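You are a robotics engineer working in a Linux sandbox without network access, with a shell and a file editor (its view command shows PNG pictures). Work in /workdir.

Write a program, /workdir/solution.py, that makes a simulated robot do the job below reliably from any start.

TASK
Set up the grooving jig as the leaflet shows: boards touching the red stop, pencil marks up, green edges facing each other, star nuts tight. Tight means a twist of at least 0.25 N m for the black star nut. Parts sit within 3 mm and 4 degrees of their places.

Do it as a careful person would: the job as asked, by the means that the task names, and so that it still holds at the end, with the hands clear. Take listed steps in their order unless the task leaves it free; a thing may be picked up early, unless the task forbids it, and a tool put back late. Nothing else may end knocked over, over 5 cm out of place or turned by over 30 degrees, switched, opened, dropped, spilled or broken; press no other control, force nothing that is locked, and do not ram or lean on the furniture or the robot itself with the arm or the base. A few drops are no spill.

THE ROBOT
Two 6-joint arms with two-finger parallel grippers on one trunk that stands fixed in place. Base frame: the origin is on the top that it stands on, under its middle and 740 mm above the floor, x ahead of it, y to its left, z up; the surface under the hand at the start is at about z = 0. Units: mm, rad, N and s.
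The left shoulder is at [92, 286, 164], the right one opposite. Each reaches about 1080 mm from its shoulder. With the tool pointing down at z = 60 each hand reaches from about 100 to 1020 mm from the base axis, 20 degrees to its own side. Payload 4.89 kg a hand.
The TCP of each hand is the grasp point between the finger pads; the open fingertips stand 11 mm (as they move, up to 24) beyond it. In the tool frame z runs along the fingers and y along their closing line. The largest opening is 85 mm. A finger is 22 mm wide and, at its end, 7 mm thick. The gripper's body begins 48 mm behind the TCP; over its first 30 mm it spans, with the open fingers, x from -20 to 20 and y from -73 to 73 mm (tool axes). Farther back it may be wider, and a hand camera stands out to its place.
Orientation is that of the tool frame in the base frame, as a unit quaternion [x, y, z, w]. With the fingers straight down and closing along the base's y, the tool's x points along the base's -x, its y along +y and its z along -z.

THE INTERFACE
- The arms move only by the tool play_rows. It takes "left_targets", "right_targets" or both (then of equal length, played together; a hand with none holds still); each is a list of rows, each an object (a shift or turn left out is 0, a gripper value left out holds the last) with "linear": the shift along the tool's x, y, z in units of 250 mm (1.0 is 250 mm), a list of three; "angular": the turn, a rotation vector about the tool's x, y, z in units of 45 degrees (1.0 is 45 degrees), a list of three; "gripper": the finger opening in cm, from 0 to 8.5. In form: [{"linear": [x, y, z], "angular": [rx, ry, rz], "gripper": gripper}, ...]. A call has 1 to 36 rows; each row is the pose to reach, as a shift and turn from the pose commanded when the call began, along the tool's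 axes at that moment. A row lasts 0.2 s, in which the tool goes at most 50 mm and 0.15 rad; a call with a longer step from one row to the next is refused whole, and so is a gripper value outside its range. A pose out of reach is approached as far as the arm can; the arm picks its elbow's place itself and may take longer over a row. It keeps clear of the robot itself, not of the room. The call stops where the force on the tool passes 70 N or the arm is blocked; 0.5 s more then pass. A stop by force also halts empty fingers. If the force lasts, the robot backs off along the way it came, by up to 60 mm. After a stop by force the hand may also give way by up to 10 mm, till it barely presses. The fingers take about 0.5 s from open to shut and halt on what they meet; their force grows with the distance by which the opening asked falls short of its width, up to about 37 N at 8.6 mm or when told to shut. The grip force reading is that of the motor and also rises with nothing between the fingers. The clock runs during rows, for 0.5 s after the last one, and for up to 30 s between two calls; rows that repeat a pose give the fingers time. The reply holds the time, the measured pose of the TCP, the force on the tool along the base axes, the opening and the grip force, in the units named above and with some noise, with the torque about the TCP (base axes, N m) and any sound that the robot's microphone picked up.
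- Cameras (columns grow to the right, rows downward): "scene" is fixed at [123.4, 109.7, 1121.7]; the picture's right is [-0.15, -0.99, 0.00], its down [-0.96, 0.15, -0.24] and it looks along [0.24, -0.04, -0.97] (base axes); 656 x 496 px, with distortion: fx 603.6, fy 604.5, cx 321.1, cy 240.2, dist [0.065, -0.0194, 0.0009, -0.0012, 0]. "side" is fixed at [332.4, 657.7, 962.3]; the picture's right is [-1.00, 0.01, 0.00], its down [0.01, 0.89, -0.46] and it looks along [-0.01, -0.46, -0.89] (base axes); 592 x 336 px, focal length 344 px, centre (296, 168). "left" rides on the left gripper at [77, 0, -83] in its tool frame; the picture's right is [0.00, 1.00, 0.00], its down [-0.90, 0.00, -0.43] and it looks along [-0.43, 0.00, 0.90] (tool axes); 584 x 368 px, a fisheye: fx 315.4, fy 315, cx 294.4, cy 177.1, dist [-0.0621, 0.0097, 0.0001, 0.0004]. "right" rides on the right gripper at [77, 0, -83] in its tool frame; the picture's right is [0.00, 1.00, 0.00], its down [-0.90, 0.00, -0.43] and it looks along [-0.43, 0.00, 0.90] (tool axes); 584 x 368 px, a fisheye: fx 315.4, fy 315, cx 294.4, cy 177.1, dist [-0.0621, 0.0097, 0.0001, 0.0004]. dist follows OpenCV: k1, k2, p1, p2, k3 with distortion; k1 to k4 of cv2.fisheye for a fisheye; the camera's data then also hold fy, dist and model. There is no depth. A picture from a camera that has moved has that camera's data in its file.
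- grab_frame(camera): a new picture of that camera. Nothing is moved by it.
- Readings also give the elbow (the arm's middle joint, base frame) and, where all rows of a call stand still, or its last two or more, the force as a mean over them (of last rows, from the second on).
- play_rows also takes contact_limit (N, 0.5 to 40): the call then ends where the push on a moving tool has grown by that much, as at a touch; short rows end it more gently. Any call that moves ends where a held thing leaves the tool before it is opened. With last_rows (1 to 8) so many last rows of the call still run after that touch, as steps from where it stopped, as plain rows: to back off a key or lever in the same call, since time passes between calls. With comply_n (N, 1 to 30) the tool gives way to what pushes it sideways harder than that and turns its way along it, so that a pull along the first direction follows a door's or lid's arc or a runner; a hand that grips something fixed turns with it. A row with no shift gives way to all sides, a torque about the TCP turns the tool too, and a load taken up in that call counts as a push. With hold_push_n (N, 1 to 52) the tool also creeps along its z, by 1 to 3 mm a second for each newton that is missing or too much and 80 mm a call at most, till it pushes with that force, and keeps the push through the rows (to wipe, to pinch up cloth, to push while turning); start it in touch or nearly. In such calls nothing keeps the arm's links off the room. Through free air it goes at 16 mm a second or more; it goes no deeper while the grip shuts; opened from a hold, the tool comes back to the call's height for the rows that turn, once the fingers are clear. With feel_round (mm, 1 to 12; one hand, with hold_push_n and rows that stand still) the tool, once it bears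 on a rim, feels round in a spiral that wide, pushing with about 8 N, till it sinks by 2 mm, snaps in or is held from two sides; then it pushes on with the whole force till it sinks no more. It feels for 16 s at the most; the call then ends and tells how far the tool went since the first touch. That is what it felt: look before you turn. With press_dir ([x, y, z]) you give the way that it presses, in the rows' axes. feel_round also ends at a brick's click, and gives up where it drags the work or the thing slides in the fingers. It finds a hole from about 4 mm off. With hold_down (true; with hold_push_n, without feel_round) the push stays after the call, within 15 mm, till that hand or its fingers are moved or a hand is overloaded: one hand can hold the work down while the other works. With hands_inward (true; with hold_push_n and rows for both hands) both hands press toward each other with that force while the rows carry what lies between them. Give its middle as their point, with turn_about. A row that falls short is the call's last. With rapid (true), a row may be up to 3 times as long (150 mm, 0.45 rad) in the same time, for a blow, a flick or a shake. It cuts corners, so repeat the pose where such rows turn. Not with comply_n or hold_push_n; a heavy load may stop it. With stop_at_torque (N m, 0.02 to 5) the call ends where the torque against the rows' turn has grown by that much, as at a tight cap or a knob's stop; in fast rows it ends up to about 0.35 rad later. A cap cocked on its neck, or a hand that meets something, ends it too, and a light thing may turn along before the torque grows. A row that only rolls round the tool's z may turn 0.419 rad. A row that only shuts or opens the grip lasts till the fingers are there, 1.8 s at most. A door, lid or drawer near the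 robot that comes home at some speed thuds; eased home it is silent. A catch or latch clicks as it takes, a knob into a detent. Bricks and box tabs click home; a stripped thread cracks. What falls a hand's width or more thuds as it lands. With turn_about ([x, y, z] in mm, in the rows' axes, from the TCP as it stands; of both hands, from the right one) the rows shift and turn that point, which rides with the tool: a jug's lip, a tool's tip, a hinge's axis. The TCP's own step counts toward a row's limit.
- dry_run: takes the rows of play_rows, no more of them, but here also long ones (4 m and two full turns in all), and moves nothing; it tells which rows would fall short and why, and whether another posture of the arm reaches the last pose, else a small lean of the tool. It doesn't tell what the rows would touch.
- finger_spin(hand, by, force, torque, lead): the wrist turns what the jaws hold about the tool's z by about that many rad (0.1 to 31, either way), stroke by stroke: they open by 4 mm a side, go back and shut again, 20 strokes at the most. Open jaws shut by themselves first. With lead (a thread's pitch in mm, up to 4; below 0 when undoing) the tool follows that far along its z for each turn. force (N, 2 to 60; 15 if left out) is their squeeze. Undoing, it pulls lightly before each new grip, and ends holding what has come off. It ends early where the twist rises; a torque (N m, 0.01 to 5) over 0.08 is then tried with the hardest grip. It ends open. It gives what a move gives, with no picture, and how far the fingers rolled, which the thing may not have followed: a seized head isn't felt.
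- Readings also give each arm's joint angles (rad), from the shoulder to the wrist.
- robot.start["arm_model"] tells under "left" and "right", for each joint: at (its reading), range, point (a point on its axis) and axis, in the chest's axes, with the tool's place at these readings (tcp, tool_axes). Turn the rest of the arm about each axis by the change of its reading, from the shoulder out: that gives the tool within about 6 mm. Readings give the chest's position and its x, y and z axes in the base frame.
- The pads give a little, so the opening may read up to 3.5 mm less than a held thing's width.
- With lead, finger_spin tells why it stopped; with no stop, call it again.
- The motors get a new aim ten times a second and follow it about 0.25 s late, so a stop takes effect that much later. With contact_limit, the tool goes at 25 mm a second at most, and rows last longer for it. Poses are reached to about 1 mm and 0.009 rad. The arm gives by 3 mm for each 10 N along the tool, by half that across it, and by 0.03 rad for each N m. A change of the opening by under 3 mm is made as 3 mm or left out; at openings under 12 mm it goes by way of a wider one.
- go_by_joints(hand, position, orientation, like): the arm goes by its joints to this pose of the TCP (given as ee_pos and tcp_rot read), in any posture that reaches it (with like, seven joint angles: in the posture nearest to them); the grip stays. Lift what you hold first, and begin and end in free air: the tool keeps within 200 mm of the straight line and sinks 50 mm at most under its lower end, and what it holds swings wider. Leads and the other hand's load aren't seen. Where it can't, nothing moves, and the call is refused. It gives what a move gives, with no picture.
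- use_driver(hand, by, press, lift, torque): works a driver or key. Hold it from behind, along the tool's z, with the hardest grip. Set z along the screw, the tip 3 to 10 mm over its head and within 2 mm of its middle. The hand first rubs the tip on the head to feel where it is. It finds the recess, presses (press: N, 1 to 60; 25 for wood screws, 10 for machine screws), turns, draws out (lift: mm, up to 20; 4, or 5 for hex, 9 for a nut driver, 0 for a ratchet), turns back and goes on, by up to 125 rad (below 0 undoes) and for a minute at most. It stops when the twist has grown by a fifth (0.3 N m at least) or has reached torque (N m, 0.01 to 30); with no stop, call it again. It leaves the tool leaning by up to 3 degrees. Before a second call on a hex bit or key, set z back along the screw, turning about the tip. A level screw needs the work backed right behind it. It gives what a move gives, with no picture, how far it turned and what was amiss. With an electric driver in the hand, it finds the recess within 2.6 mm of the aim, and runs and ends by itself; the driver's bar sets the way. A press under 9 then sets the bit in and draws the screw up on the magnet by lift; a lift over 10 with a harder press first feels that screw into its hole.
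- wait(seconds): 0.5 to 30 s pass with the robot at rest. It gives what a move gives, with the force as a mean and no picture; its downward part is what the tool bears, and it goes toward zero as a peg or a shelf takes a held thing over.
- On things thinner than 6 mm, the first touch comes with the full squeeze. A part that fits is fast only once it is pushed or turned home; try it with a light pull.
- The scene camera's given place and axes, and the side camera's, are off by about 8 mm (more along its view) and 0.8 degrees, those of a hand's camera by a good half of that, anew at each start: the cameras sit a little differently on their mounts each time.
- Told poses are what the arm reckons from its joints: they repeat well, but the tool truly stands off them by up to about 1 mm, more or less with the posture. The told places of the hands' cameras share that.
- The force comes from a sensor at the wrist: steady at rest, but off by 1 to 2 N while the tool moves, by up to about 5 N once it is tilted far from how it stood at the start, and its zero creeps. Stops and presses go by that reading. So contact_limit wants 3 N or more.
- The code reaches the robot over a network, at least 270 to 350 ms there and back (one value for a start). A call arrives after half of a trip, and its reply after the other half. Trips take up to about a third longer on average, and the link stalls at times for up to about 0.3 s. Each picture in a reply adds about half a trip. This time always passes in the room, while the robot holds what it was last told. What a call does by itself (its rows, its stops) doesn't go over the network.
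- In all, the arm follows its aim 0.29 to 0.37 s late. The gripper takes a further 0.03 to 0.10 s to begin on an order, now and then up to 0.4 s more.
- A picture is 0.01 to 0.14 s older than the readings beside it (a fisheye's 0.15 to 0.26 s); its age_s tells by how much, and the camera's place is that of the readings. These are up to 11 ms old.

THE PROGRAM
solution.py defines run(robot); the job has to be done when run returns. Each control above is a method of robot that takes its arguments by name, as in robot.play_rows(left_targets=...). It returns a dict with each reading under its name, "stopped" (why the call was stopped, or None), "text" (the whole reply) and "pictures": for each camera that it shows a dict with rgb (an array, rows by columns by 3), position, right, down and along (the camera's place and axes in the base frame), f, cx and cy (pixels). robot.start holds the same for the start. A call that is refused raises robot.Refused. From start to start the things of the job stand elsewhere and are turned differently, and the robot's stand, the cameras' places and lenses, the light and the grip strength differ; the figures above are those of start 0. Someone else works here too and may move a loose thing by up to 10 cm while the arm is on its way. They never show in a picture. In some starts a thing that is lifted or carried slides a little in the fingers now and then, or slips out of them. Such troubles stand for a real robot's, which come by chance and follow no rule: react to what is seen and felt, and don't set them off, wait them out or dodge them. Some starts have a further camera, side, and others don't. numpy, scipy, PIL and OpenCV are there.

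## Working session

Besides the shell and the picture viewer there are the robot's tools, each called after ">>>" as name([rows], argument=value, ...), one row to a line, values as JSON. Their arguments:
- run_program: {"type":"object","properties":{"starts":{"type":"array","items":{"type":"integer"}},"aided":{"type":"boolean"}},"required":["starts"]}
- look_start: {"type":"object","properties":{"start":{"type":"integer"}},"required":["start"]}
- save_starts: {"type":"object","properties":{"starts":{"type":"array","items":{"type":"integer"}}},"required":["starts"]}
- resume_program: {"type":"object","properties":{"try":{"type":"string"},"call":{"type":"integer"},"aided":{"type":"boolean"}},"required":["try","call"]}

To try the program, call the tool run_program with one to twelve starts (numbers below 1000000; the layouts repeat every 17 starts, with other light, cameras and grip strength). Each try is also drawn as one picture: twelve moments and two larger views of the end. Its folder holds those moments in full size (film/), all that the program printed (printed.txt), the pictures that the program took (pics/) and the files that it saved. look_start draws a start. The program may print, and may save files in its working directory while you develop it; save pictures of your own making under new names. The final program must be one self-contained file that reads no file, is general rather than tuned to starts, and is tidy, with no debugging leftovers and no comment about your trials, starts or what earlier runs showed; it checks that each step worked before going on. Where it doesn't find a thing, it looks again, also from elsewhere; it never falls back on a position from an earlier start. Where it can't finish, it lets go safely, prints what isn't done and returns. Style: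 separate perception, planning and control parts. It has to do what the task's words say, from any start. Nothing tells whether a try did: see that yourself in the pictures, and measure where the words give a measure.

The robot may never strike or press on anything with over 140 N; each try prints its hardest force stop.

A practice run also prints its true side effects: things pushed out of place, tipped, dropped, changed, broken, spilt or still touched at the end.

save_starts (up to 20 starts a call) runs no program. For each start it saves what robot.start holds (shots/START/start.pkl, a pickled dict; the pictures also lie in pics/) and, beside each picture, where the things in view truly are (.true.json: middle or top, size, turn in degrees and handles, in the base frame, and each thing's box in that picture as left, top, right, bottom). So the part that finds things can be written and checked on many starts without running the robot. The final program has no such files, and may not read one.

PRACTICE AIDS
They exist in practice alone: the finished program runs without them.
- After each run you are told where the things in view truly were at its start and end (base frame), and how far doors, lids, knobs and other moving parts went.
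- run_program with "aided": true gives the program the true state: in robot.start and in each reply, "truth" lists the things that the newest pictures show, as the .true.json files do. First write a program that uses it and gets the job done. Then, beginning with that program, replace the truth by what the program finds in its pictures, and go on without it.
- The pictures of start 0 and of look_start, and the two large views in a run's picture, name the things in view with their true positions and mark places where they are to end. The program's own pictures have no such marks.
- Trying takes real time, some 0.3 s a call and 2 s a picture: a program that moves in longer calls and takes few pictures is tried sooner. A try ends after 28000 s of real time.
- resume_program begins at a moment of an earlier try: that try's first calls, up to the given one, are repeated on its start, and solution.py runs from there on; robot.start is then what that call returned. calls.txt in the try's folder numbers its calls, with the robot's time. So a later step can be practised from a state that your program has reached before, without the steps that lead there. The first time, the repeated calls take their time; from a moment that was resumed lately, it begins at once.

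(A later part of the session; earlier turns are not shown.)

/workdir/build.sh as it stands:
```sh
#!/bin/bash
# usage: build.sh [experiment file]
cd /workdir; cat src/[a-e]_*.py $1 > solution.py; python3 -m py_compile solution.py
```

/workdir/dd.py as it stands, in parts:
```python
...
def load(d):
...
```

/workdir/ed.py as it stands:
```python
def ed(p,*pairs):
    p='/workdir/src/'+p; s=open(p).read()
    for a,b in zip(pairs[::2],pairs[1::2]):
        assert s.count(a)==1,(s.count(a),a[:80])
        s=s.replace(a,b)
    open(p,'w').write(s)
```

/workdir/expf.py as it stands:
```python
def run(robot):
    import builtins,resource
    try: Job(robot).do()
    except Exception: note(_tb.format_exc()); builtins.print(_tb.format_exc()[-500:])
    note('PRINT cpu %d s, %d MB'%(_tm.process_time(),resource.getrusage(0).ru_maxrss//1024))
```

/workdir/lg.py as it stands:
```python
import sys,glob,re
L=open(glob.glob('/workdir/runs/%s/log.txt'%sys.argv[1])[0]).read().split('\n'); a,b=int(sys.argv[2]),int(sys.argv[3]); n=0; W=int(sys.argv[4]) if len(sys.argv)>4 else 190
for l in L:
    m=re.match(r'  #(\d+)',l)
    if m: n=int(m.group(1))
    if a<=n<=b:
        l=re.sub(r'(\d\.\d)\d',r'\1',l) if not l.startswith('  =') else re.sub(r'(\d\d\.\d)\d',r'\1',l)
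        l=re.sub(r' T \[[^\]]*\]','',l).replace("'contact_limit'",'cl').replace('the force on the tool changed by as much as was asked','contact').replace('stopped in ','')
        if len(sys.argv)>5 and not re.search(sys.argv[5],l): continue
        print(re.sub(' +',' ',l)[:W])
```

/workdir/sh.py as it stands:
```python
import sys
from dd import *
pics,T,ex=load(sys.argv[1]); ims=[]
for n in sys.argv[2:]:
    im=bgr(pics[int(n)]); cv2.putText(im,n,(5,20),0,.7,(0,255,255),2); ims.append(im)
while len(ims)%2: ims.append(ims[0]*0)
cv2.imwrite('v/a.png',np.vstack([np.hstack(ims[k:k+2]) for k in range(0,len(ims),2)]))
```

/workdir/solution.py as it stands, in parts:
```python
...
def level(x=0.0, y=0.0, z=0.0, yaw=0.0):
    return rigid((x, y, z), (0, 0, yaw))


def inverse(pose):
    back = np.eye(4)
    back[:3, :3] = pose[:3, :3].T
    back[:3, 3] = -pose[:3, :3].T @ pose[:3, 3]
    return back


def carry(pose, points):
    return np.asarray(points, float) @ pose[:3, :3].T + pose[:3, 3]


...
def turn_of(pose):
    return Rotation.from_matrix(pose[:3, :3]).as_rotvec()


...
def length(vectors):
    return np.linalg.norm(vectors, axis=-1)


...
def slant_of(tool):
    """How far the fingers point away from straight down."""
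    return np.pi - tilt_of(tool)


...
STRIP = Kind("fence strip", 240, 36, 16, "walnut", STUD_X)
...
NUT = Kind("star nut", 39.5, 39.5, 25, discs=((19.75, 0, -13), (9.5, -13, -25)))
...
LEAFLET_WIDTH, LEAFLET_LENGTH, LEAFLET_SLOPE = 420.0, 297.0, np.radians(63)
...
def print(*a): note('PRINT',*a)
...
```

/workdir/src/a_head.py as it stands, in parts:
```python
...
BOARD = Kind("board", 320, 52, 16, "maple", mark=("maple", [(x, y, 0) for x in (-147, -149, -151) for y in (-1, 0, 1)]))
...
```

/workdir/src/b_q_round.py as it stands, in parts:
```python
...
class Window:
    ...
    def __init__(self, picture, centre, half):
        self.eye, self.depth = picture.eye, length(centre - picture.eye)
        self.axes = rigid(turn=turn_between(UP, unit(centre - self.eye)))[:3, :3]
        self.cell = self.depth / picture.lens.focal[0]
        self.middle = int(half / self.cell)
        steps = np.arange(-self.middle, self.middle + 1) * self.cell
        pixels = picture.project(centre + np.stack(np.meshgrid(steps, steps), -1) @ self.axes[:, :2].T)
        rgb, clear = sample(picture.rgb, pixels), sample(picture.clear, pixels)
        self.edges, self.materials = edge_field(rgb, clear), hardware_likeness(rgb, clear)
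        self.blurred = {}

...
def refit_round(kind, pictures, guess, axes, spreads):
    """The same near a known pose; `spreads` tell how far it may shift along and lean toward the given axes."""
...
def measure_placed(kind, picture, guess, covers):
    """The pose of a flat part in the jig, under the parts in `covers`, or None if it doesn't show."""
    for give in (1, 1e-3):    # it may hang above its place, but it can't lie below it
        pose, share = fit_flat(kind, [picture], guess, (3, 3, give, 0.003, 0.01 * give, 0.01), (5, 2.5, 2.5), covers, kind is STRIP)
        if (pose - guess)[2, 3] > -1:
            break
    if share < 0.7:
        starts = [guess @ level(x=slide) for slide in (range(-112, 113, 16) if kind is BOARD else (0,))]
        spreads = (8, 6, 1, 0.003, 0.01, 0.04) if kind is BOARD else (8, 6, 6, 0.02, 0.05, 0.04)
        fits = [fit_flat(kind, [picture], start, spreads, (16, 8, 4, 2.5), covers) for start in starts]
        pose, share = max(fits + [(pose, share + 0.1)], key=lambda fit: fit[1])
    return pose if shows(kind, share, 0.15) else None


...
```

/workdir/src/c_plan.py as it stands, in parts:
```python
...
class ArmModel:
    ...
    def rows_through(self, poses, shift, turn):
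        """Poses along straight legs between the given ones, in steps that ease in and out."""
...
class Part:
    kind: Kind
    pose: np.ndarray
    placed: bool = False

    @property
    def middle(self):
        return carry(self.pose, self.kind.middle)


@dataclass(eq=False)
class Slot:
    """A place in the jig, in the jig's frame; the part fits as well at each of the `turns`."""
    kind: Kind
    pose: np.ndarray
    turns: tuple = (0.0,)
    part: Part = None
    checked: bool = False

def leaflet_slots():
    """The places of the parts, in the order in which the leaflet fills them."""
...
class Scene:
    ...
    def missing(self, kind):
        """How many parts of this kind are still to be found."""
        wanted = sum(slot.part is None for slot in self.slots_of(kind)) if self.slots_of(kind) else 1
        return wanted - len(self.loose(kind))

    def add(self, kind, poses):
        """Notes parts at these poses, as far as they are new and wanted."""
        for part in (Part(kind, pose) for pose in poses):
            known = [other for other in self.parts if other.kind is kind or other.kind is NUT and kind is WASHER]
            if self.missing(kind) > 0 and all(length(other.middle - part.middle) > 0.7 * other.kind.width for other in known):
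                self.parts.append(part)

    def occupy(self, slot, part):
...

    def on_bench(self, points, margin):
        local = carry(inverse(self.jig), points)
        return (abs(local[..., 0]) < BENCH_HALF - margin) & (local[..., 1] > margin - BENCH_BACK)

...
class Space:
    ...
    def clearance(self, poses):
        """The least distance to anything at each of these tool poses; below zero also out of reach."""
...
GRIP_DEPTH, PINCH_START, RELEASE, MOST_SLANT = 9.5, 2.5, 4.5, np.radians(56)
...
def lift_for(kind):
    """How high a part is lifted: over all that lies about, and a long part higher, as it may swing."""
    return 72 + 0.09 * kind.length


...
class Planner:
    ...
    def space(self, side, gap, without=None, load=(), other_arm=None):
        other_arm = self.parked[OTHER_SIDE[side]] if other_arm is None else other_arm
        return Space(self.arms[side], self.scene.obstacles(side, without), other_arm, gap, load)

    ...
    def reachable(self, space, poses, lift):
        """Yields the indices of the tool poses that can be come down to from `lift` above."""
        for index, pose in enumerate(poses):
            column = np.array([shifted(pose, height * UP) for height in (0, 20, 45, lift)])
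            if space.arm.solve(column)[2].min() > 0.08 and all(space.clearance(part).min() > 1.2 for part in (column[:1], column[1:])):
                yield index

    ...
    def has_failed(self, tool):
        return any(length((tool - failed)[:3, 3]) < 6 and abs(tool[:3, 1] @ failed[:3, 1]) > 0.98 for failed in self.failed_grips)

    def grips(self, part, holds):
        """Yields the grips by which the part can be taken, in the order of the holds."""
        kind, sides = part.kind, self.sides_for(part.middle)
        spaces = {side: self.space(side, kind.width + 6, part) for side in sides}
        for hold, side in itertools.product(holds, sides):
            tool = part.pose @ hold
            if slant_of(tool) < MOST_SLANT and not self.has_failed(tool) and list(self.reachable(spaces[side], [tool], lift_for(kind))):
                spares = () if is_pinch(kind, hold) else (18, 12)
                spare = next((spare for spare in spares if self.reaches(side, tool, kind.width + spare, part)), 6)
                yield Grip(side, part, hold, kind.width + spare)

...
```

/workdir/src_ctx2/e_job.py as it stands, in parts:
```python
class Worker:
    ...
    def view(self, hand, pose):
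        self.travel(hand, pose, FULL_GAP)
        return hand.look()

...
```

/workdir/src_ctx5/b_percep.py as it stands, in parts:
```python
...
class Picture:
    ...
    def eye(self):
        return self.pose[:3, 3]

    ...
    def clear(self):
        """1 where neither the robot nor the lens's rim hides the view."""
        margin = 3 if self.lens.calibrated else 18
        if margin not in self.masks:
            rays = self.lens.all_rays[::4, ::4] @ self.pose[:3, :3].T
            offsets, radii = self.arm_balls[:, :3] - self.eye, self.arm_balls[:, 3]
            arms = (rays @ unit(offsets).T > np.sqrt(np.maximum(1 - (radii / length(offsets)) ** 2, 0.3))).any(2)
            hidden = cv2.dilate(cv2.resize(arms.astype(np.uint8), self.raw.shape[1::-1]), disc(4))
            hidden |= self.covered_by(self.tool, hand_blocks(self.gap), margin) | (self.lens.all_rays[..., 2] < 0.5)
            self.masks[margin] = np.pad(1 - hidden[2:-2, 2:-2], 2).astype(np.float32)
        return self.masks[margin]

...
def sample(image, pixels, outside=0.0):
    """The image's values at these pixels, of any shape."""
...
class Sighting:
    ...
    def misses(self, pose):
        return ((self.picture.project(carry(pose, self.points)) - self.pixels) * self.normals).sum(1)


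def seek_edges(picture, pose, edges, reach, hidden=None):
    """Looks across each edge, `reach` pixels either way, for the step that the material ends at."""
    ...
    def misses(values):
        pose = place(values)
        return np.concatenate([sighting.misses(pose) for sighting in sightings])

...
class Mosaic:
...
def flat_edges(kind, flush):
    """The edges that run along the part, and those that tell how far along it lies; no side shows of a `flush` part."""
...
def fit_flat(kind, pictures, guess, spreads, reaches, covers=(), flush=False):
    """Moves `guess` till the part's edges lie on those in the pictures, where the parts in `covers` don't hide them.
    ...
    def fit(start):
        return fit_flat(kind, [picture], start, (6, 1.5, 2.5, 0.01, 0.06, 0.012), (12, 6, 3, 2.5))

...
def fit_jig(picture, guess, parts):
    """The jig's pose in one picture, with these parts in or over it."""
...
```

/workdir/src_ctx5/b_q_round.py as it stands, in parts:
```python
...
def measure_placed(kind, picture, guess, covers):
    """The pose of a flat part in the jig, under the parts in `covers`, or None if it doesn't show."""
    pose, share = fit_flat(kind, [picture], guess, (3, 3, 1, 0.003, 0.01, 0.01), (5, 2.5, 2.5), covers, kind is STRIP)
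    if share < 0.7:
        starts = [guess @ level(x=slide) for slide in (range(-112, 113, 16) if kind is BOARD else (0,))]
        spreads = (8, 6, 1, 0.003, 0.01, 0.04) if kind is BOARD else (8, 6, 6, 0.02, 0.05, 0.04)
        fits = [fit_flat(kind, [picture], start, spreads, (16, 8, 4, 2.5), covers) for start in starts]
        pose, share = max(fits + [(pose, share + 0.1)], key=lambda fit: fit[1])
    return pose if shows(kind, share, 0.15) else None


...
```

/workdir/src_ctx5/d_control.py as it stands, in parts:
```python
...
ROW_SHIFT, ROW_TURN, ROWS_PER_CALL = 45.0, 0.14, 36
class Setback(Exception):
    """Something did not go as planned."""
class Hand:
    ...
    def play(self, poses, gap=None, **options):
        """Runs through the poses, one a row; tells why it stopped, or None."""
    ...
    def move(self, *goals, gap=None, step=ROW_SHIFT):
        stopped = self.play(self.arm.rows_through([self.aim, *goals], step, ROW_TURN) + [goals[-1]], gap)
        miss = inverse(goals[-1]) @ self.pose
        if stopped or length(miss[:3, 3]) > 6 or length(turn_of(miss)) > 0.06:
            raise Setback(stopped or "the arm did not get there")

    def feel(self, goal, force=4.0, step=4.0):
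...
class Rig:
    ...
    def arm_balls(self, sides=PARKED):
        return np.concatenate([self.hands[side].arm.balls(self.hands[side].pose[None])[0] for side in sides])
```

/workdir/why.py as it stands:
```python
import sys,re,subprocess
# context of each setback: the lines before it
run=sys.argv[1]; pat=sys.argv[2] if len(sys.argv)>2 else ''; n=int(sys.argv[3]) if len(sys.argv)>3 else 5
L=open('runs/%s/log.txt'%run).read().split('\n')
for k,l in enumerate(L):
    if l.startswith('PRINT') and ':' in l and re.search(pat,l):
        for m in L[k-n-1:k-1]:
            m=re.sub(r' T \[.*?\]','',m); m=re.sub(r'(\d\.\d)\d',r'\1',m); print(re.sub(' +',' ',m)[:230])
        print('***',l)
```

```bash
cd /workdir && python3 sh.py 020_start95 175 176 188 189 199 200; python3 lg.py 020_start95 482 488 200; python3 lg.py 020_start95 596 606 200
```

```text
 #482 t1452.0 r 11r <210.2 -292.5 127.1 y-103.5 t154.2> F [ 0. -0.1 0.6] gap 84.7 0.2 
 #483 look right pic174 <210.2 -292.5 127.1 y-103.5 t154.2>
 = measure_lying star nut, (pic173, pic174), <191.0 -369.8 23.0 y88.3 t3.02> -> <191.4 -369.4 26.1 y-93.7 t4.13> 1.0s
> regrip star nut<191.4 -369.4 26.1 y-93.7 t4.1>, (<400.9 -82.2 73.3 y90.1 t0.0>, <400.9 -82.2 73.3 y120.1 t0.0>, <400.9 -82.2 73.3 y150.1 t0.0>, <400.9 -82.2 73.3 y-179.8 t0.0>, <400.9 -82.2 73.3 y-1
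< regrip (Grip(right star nut<191.4 -369.4 26.1 y-93.7 t4.1> hold<-6.8 11.2 9.3 y119.5 t159.9> o58), <348.0 -384.0 25.0 y150.0 t0.0>)
> take Grip(right star nut<191.4 -369.4 26.1 y-93.7 t4.1> hold<-6.8 11.2 9.3 y119.5 t159.9> o58)
 #484 t1457.8 r 2r <210.3 -292.5 127.0 y-103.5 t154.3> F [0.1 0.2 0.2] gap 58.0 0.1 
 #485 t1465.8 r 35r <204.0 -363.1 110.1 y26.1 t156.1> F [0.3 0.2 0.4] gap 58.0 0.0 
 #486 look right pic175 <204.0 -363.1 110.1 y26.1 t156.1>
 = refit_round star nut, (pic175), <191.4 -369.4 26.1 y-93.7 t4.13>, ndarray, (2, 2, 0.50, 0.01, 0.01, 0.01) -> (<191.3 -369.6 26.0 y-93.7 t4.18>, 0.74) 0.4s
 = measure_again star nut, pic175, <191.4 -369.4 26.1 y-93.7 t4.13> -> <191.3 -369.6 26.0 y-93.7 t4.18> 0.4s
 #487 t1468.6 r 4r <203.6 -363.4 62.4 y26.2 t156.1> F [-0.2 0.1 0.7] gap 58.0 0.0 
 #488 look right pic176 <203.6 -363.4 62.4 y26.2 t156.1>
 = refit_round star nut, (pic176), <191.3 -369.6 26.0 y-93.7 t4.18>, ndarray, (2, 2, 0.50, 0.01, 0.01, 0.01) -> (<191.3 -369.2 25.9 y-93.7 t4.19>, 0.38) 0.4s
 = measure_again star nut, pic176, <191.3 -369.6 26.0 y-93.7 t4.18> -> None 0.4s
! Setback in take the star nut is not where it was
PRINT star nut 4: the star nut is not where it was
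> recover 
 #596 look right pic223 <265.7 -399.0 128.7 y157.3 t154.3>
 #597 t1806.9 r 18r <221.1 -295.9 129.2 y-112.1 t154.4> F [0.4 0.5 0.4] gap 84.7 0.1 
 #598 look right pic224 <221.1 -295.9 129.2 y-112.1 t154.4>
 = measure_lying star nut, (pic223, pic224), <190.6 -369.4 25.5 y-33.1 t2.97> -> <191.1 -369.5 25.8 y27.1 t0.00> 1.1s
> regrip star nut<191.1 -369.5 25.8 y27.1 t0.0>, (<400.9 -82.2 73.3 y90.1 t0.0>, <400.9 -82.2 73.3 y120.1 t0.0>, <400.9 -82.2 73.3 y150.1 t0.0>, <400.9 -82.2 73.3 y-179.8 t0.0>, <400.9 -82.2 73.3 y-14
< regrip (Grip(right star nut<191.1 -369.5 25.8 y27.1 t0.0> hold<7.8 4.5 6.5 y-150.0 t145.0> o58), <348.0 -384.0 25.0 y-30.0 t0.0>)
> take Grip(right star nut<191.1 -369.5 25.8 y27.1 t0.0> hold<7.8 4.5 6.5 y-150.0 t145.0> o58)
 #599 t1811.6 r 2r <221.1 -295.9 129.2 y-112.1 t154.4> F [0. 0.6 0.6] gap 58.0 0.1 
 #600 t1813.7 r 5r <195.3 -362.1 108.1 y-122.7 t145.2> F [-0.2 0.4 0.5] gap 58.0 0.1 
 #601 look right pic225 <195.3 -362.1 108.1 y-122.7 t145.2>
 = refit_round star nut, (pic225), <191.1 -369.5 25.8 y27.1 t0.00>, ndarray, (2, 2, 0.50, 0.01, 0.01, 0.01) -> (<190.8 -369.5 25.9 y27.1 t0.11>, 1.06) 0.4s
 = measure_again star nut, pic225, <191.1 -369.5 25.8 y27.1 t0.00> -> <190.8 -369.5 25.9 y27.1 t0.11> 0.4s
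 #602 t1816.4 r 4r <195.5 -362.1 60.5 y-122.5 t145.1> F [-0.2 0.1 0.4] gap 58.0 0.1 
 #603 look right pic226 <195.5 -362.1 60.5 y-122.5 t145.1>
 = refit_round star nut, (pic226), <190.8 -369.5 25.9 y27.1 t0.11>, ndarray, (2, 2, 0.50, 0.01, 0.01, 0.01) -> (<190.8 -369.4 25.7 y27.1 t0.08>, 1.11) 0.4s
 = measure_again star nut, pic226, <190.8 -369.5 25.9 y27.1 t0.11> -> <190.8 -369.4 25.7 y27.1 t0.08> 0.4s
 #604 t1820.2 r 9r {cl: 4.0} <196.1 -362.1 32.8 y-122.5 t145.1> F [ 0.4 -0.2 0.9] gap 58.0 0.1 
 #605 t1821.9 r 2r <196.1 -362.0 32.9 y-122.5 t145.1> F [ 0.2 -0.3 1.4] gap 39.1 27.7 
 #606 t1824.2 r 6r <195.9 -361.9 107.8 y-122.5 t145.1> F [0.3 0.5 0. ] gap 39.1 28.0 
```

View /workdir/v/a.png

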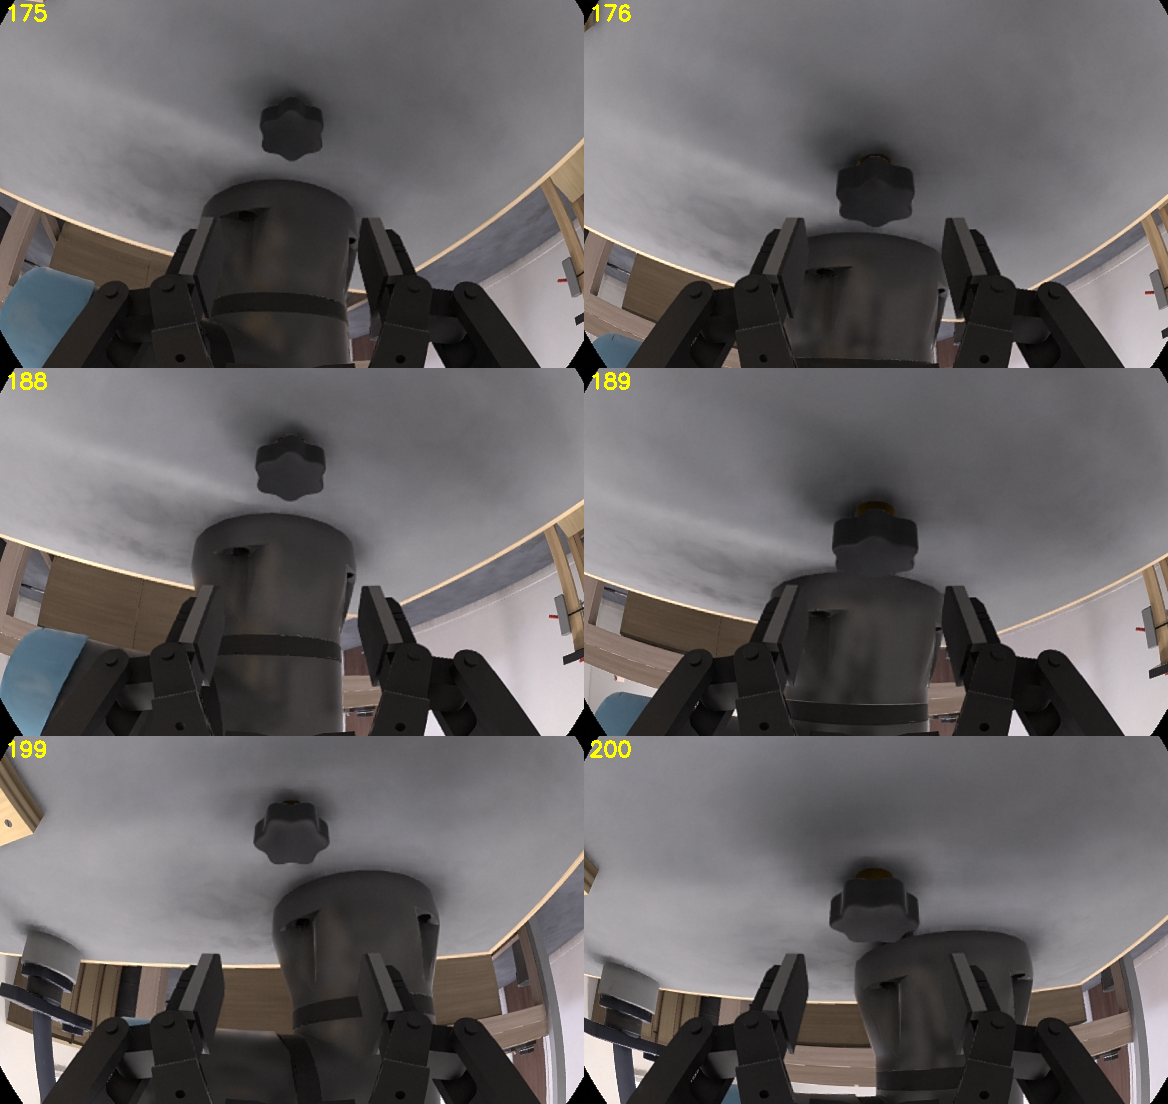

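```bash
cd /workdir && python3 - <<'E'
from ed import ed
ed('b_percep.py','''    @property
    def clear(self):
        """1 where neither the robot nor the lens's rim hides the view."""
        margin = 3 if self.lens.calibrated else 18
        if margin not in self.masks:
            rays = self.lens.all_rays[::4, ::4] @ self.pose[:3, :3].T
            offsets, radii = self.arm_balls[:, :3] - self.eye, self.arm_balls[:, 3]
''','''    @property
    def clear(self):
        return self.clear_to(np.inf)

    def clear_to(self, depth):
        """1 where neither the robot nor the lens's rim hides the view as far as `depth`."""
        margin = 3 if self.lens.calibrated else 18
        balls = self.arm_balls[length(self.arm_balls[:, :3] - self.eye) < np.hypot(depth, self.arm_balls[:, 3])]
        key = (margin, len(balls))
        if key not in self.masks:
            rays = self.lens.all_rays[::4, ::4] @ self.pose[:3, :3].T
            offsets, radii = balls[:, :3] - self.eye, balls[:, 3]
''','''            self.masks[margin] = np.pad(1 - hidden[2:-2, 2:-2], 2).astype(np.float32)
        return self.masks[margin]''','''            self.masks[key] = np.pad(1 - hidden[2:-2, 2:-2], 2).astype(np.float32)
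        return self.masks[key]''')
ed('b_q_round.py','sample(picture.clear, pixels)\n        self.edges','sample(picture.clear_to(self.depth + 10), pixels)\n        self.edges',
'''    for give in (1, 1e-3):    # it may hang above its place, but it can't lie below it
        pose, share = fit_flat(kind, [picture], guess, (3, 3, give, 0.003, 0.01 * give, 0.01), (5, 2.5, 2.5), covers, kind is STRIP)
        if (pose - guess)[2, 3] > -1:
            break
''','''    pose, share = fit_flat(kind, [picture], guess, (3, 3, 1, 0.003, 0.01, 0.01), (5, 2.5, 2.5), covers, kind is STRIP)
''')
ed('c_plan.py','''            if self.missing(kind) > 0 and all(length(other.middle - part.middle) > 0.7 * other.kind.width for other in known):
                self.parts.append(part)
''','''            new = all(length(other.middle - part.middle) > 0.7 * other.kind.width for other in known)
            if new and self.missing(kind) > 0 and not self.on_leaflet(part.middle):
                self.parts.append(part)
''','''    def on_bench(self, points, margin):''','''    def on_leaflet(self, point):
        """What seems to lie there is only printed."""
        local = carry(inverse(self.leaflet), point)
        return local[0] > 5 and abs(local[1]) < LEAFLET_WIDTH / 2 + 20

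    def on_bench(self, points, margin):''',
'''        spaces = {side: self.space(side, kind.width + 6, part) for side in sides}
        for hold, side in itertools.product(holds, sides):
            tool = part.pose @ hold
            if slant_of(tool) < MOST_SLANT and not self.has_failed(tool) and list(self.reachable(spaces[side], [tool], lift_for(kind))):
''','''        ajar, shut = ({side: self.space(side, kind.width + spare, part) for side in sides} for spare in (6, 0))
        for hold, side in itertools.product(holds, sides):
            tool = part.pose @ hold
            if slant_of(tool) > MOST_SLANT or self.has_failed(tool):
                continue
            if list(self.reachable(ajar[side], [tool], lift_for(kind))) and shut[side].clearance([tool])[0] > 0.8:
''')
ed('d_control.py','''        stopped = self.play(self.arm.rows_through([self.aim, *goals], step, ROW_TURN) + [goals[-1]], gap)
        miss = inverse(goals[-1]) @ self.pose
        if stopped or length(miss[:3, 3]) > 6 or length(turn_of(miss)) > 0.06:
            raise Setback(stopped or "the arm did not get there")
''','''        """Goes through the goals in free air; an arm that lags is given time."""
        for way in (goals, goals[-1:]):
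            stopped = self.play(self.arm.rows_through([self.aim, *way], step, ROW_TURN) + [way[-1]], gap)
            miss = inverse(way[-1]) @ self.pose
            if stopped:
                raise Setback(stopped)
            if length(miss[:3, 3]) < 6 and length(turn_of(miss)) < 0.06:
                return
        raise Setback("the arm did not get there")
''')
E
./build.sh; python3 lg.py 020_start97 269 272 200;  python3 lg.py 020_start98 486 488 200; python3 tr.py 020_start98 480 500 nut | tail -3; python3 - <<'E'
from dd import *
from solution import *
from builtins import print
pics,T,ex=load('020_start95')
for n,y in ((176,-93.7),(189,-92.6),(200,86.4),(213,-33.4)):
    print(refit_round(NUT,[pics[n]],level(191,-369.6,25.3,np.radians(y)),np.eye(3),(2,2,.5,.01,.01,.01))[1])
pics,T,ex=load('019_start93'); jig=ex['jig']; p=pics[89]; sl=S.leaflet_slots(); parts=[S.Part(s.kind,jig@s.pose,True) for s in sl[:4]]
seen=S.fit_jig(p,jig,parts); g=seen@sl[3].pose
for fl in (True,False):
  for sp,re in (((3,3,1,.003,.01,.01),(5,2.5,2.5)),((8, 6, 6, 0.02, 0.05, 0.04),(16, 8, 4, 2.5))):
    pose,sh=fit_flat(STRIP,[p],g,sp,re,[],fl); print(fl,(inverse(g)@pose)[:3,3],sh,[(int((abs(o.misses(pose))<1.2).sum()),o.sought) for o in [seek_edges(p,pose,e,2.5) for e in flat_edges(STRIP,fl)]])
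E
```

```text
 #269 t583.5 l 17r <299.4 721.4 398.7 y-134.2 t179.5> F [ 0. -1.2 0. ] gap 85.3 0.0 
 #270 t590.3 r 29r <494.2 154.7 108.5 y-10.3 t179.6> F [-0.5 0.2 0.6] gap 42.1 0.0 
! Setback in take the arm did not get there
PRINT washer 1: the arm did not get there
> recover 
 #271 t591.6 r 2r <494.5 154.6 130.1 y-10.4 t179.6> F [-0.8 0.4 0.4] gap 42.1 0.2 
 #272 t597.9 r 27r <262.9 -421.0 371.1 y-179.7 t154.3> F [-0.4 -0.3 0.1] gap 85.0 0.0 
 #486 look right pic177 <500.1 -213.7 109.4 y-155.9 t179.8>
 = refit_round star nut, (pic177), <499.8 -213.6 23.9 y23.9 t0.00>, ndarray, (2, 2, 0.50, 0.01, 0.01, 0.01) -> (<499.9 -213.8 23.9 y23.9 t0.05>, 1.20) 0.4s
 = measure_again star nut, pic177, <499.8 -213.6 23.9 y23.9 t0.00> -> <499.9 -213.8 23.9 y23.9 t0.05> 0.4s
 #487 t1259.9 r 4r <500.2 -213.7 61.5 y-155.8 t179.8> F [-0.3 0.1 0.2] gap 58.0 0.1 
 #488 look right pic178 <500.2 -213.7 61.5 y-155.8 t179.8>
 = refit_round star nut, (pic178), <499.9 -213.8 23.9 y23.9 t0.05>, ndarray, (2, 2, 0.50, 0.01, 0.01, 0.01) -> (<499.1 -214.1 23.9 y23.9 t0.12>, 0.10) 0.4s
 = measure_again star nut, pic178, <499.9 -213.8 23.9 y23.9 t0.05> -> None 0.4s
! Setback in take the star nut is not where it was
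PRINT star nut 3: the star nut is not where it was
> recover 
480 [401, 80, 26] y-90 t0 [259, 80, 26] y-90 t0 [401, 142, 60] y105 t0 [259, 143, 60] y77 t0 [500, -214, 13] y84 t0 [411, -318, 13] y83 t0 [283, 927, 15] y0 t0 [387, 927, 15] y0 t0
487 [539, -278, 13] y85 t0
1.0661148424078215
1.0156142636374705
1.1134094327298392
1.012673314129687
True [0.13 0.46 1.88] 0.6529882154882155 [(76, 99), (0, 0), (30, 48)]
True [ 1.31  3.03 10.04] 0.7916666666666666 [(95, 95), (0, 0), (21, 48)]
False [-0.65 -0.99 -1.5 ] 0.8680555555555555 [(100, 100), (0, 0), (29, 48)]
False [-1.08 -1.9  -4.62] 0.8333333333333334 [(101, 101), (0, 0), (24, 48)]
```

```bash
cd /workdir && python3 - <<'E'
from ed import ed
ed('b_q_round.py','''    pose, share = fit_flat(kind, [picture], guess, (3, 3, 1, 0.003, 0.01, 0.01), (5, 2.5, 2.5), covers, kind is STRIP)
    if share < 0.7:
        starts = [guess @ level(x=slide) for slide in (range(-112, 113, 16) if kind is BOARD else (0,))]
        spreads = (8, 6, 1, 0.003, 0.01, 0.04) if kind is BOARD else (8, 6, 6, 0.02, 0.05, 0.04)
        fits = [fit_flat(kind, [picture], start, spreads, (16, 8, 4, 2.5), covers) for start in starts]
        pose, share = max(fits + [(pose, share + 0.1)], key=lambda fit: fit[1])
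''','''    for flush in (True, False) if kind is STRIP else (False,):
        pose, share = fit_flat(kind, [picture], guess, (3, 3, 1, 0.003, 0.01, 0.01), (5, 2.5, 2.5), covers, flush)
        if share > 0.7:
            return pose
    starts = [guess @ level(x=slide) for slide in (range(-112, 113, 16) if kind is BOARD else (0,))]
    spreads = (8, 6, 1, 0.003, 0.01, 0.04) if kind is BOARD else (8, 6, 6, 0.02, 0.05, 0.04)
    fits = [fit_flat(kind, [picture], start, spreads, (16, 8, 4, 2.5), covers) for start in starts]
    pose, share = max(fits + [(pose, share + 0.1)], key=lambda fit: fit[1])
''')
E
./build.sh; timeout 300 python3 t_plan2.py "range(17)" | cut -c1-250;  python3 why.py 020_start100 "slipped" 6; python3 why.py 019_start94 "slipped" 6; python3 why.py 019_start86 "slipped" 5; python3 why.py 019_start84 "washer 1" 4; python3 why.py 019_start84 "askew" 8
```

```text
0 7s l l l.12 l l r l l l l l l.6 [r(462,-240 y-34 t179) s55>(476,-256 y179 t86) s38][r(476,-256 y179 t86) s54>(476,-256 y180 t0) s31]l [r(226,-359 y172 t0) s24>(316,-288 y135 t0) s24]r
1 10s l l r.6 [l(269,339 y-3 t0) s14>(316,288 y-90 t0) s14]l r [r(186,-538 y-169 t0) s30>(284,-608 y180 t0) s29]r r r r r r [r(462,-102 y-146 t48) s12>(412,160 y0 t0) s36]r [r(239,-408 y90 t0) s24>(348,-416 y-29 t0) s24]r [r(565,43 y-94 t88) s11>(476
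2 1s l l r l r r r/40.6 r r r l l r/15 r
3 3s l l l l r [r(113,-235 y124 t0) s29>(220,-192 y0 t0) s29]r l l l l l l l l
4 1s r.12 l r l r r r r r r l r r r
5 4s r l r l r r r r r r l r.12 r [r(202,-440 y89 t0) s24>(348,-448 y0 t0) s24]r
6 3s l l r l r [r(243,-557 y-65 t0) s15>(284,-608 y0 t0) s14]r r r r r l l/19 r.6 r
7 5s l l r l r r r r r r l l/24 [r(463,-273 y-64 t49) s34>(444,-416 y-46 t0) s14]r [r(465,66 y173 t46) s35>(476,160 y167 t0) s11]r
8 7s r lpush11 l [r(134,-286 y170 t0) s29>(348,-576 y-180 t0) s29]r [r(266,-370 y178 t0) s15>(316,-576 y180 t0) s14]r [r(281,-439 y175 t0) s15>(348,-480 y180 t0) s14]r r r r r l/3 r/47 r [r(482,-222 y-53 t48) s24>(412,-384 y43 t0) s24]r
9 7s l lpush11 l [r(158,-237 y-10 t0) s14>(508,-448 y-90 t0) s14]r r [r(250,-351 y-175 t0) s14>(348,-416 y135 t0) s14]r r/40.6 r r r l l r [r(440,-140 y-79 t48) s12>(380,-320 y14 t0) s36]r
10 6s l l r l r [r(278,-447 y1 t0) s14>(348,-448 y-90 t0) s14]r r/40.6 r r r r l l [r(191,-370 y-153 t0) s34>(348,-384 y90 t0) s34]r
11 3s l l l [l(198,596 y-4 t0) s14>(284,608 y0 t0) s14]l r r l/40.6 l l/40.6 l l l l l
12 3s l l l.6 [l(211,526 y-8 t0) s29>(284,608 y0 t0) s29]l r r l l l l l/4 l r l
13 3s l l l l r [r(209,-311 y-177 t0) s29>(316,-256 y-135 t0) s29]r l/40.6 l l l l l r r
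14 3s l l l l r [r(99,-266 y117 t0) s29>(220,-160 y0 t0) s29]r l/40.6 l l l l l r r
15 8s r lpush11 [r(167,-305 y-6 t0) s14>(476,-480 y45 t0) s14]r [l(259,428 y-69 t0) s29>(348,416 y0 t0) s29]l [r(243,-396 y170 t0) s14>(412,-512 y90 t0) s14]r [r(220,-498 y165 t0) s14>(316,-544 y180 t0) s14]r r r r r l/13 l r r
16 6s r.12 l r.12 l r [r(262,-318 y174 t0) s14>(348,-384 y-135 t0) s14]r r r r r l l l [r(178,-352 y32 t0) s35>(348,-352 y-90 t0) s35]r
 = fit_held_flat fence strip, pic46, <165.9 -305.4 109.4 y-5.3 t0.5> -> (<166.7 -304.6 95.1 y-5.3 t9.5>, 0.9) 0.0s
< take right
> set_down right, <476.0 -480.0 16.0 y45.0 t0.0>
 #132 t295.2 r 13r <545.7 -411.4 120.9 y-135.1 t155.7> F [ 1.4 0.6 -2.2] gap 36.0 26.9 
 #133 look right pic47 <545.7 -411.4 120.9 y-135.1 t155.7>
 = fit_held_flat fence strip, pic47, <476.0 -480.0 107.5 y44.8 t0.3> -> (<474.7 -480.3 99.7 y44.4 t5.3>, 0.9) 0.0s
*** PRINT fence strip 1: the fence strip has slipped
< take right
> set_down right, <508.0 -448.0 16.0 y90.0 t0.0>
 #197 t502.7 r 36r <484.3 -379.5 127.3 y108.3 t162.9> F [-0.5 -0.3 -0.7] gap 35.9 39.7 
 #198 t504.6 r 4r <508.5 -378.8 121.0 y90.6 t161.5> F [-0.8 0.3 -0.5] gap 35.9 39.6 
 #199 look right pic68 <508.5 -378.8 121.0 y90.6 t161.5>
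 = fit_held_flat fence strip, pic68, <509.1 -447.0 106.1 y90.3 t0.3> -> (<508.9 -446.9 106.2 y90.3 t0.3>, 0.9) 0.0s
*** PRINT fence strip 2: the fence strip has slipped
 #494 t1355.8 r 8r {'contact_limit': 4.0} <244.6 -404.0 33.7 y30.7 t155.9> F [ 0.4 -0.4 1. ] gap 58.0 0.1 
 #495 t1357.6 r 2r <244.7 -404.0 33.8 y30.8 t156.0> F [ 0.1 -0.6 1.2] gap 39.2 28.6 
 #496 t1359.8 r 6r <244.2 -404.0 109.0 y31.0 t156.0> F [-0.5 -1.1 -0.2] gap 39.2 27.6 
 #497 look right pic176 <244.2 -404.0 109.0 y31.0 t156.0>
 = refit_round star nut, (pic176), <238.3 -407.3 100.7 y90.9 t0.3>, ndarray, (2.5, 0.4, 1.5, 0.1, 0.0, 0.1) -> (<238.2 -407.3 100.8 y90.9 t0.8>, 0.4) 0.4s
*** PRINT star nut 3: the star nut has slipped
 = measure_again washer, pic115, <497.5 35.3 20.4 y36.3 t0.1> -> <497.5 35.1 20.3 y36.3 t0.1> 0.1s
 #345 t764.1 r 9r {'contact_limit': 4.0} <497.9 35.1 39.6 y-143.6 t179.5> F [-0.2 0.2 1.2] gap 42.2 0.0 
 #346 t765.7 r 2r <498.7 35.9 43.2 y-143.7 t179.6> F [1.2 0.3 9.2] gap 15.2 1.2 
 #347 t767.8 r 2r <498.5 35.9 43.3 y-143.7 t179.6> F [ 0. -0.4 0.8] gap 41.6 0.1 
*** PRINT washer 1: the fingers did not get hold of the washer
 #513 t1133.2 l 7r <257.7 42.5 113.1 y179.8 t179.7> F [ 0.8 -0.8 -0.2] gap 39.6 16.5 
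 #514 look left pic180 <257.7 42.5 113.1 y179.8 t179.7>
 = refit_round star nut, (pic180), <258.7 42.5 102.8 y-60.0 t0.3>, ndarray, (2.5, 0.4, 1.5, 0.1, 0.0, 0.1) -> (<259.1 42.2 102.6 y-60.0 t0.3>, 0.9) 0.4s
 = fit_jig <-0.2 0.3 -0.0 y0.0 t0.0>
 #515 t1135.7 l 3r <257.3 42.5 95.7 y179.8 t179.8> F [ 0.2 -0.4 -0.1] gap 39.6 16.2 
 #516 look left pic181 <257.3 42.5 95.7 y179.8 t179.8>
 = refit_round star nut, (pic181), <258.7 42.1 85.2 y-60.0 t0.1>, ndarray, (2.5, 0.4, 1.5, 0.1, 0.0, 0.1) -> (<259.0 42.2 84.9 y-60.0 t0.2>, 0.9) 0.4s
 = fit_jig <-0.5 0.4 0.4 y0.0 t0.0>
*** PRINT star nut 1: the star nut sits askew in the fingers
```

```bash
cd /workdir && cat inj.py; ./build.sh "dbg.py inj.py expf.py"
```

```text
_call2=Rig.call; _rng=[]; _dropped={}
def _inj(self,name,**k):
    if not _rng: _rng.append(np.random.default_rng(int(abs(self.robot.start['pictures']['left']['rgb'].astype(int).sum()))))
    side='left' if 'left_targets' in k else 'right'; h=self.hands[side]; rows=k.get(side+'_targets',[])
    if name=='play_rows' and h.grip and h.holds and len(k)==1 and len(rows)>=6:
        kind=h.grip.part.kind
        if _dropped.get(kind.name,0)<INJ_MAX.get(kind.name,0) and _rng[0].random()<INJ_P:
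            _dropped[kind.name]=_dropped.get(kind.name,0)+1
            n=int(_rng[0].integers(1,len(rows)-1)); rows=[dict(r) for r in rows[:n+3]]
            for r in rows[n:]: r['gripper']=(kind.width+8)/10
            _call2(self,name,**{side+'_targets':rows})
            r=_call2(self,name,**{side+'_targets':[{'gripper':(kind.width-10)/10}]*2})
            return {**r,'stopped':'INJECTED drop'}
    return _call2(self,name,**k)
Rig.call=_inj
INJ_P=0.3; INJ_MAX={'board':1,'fence strip':1,'guide rail':1,'washer':3,'star nut':2}
```

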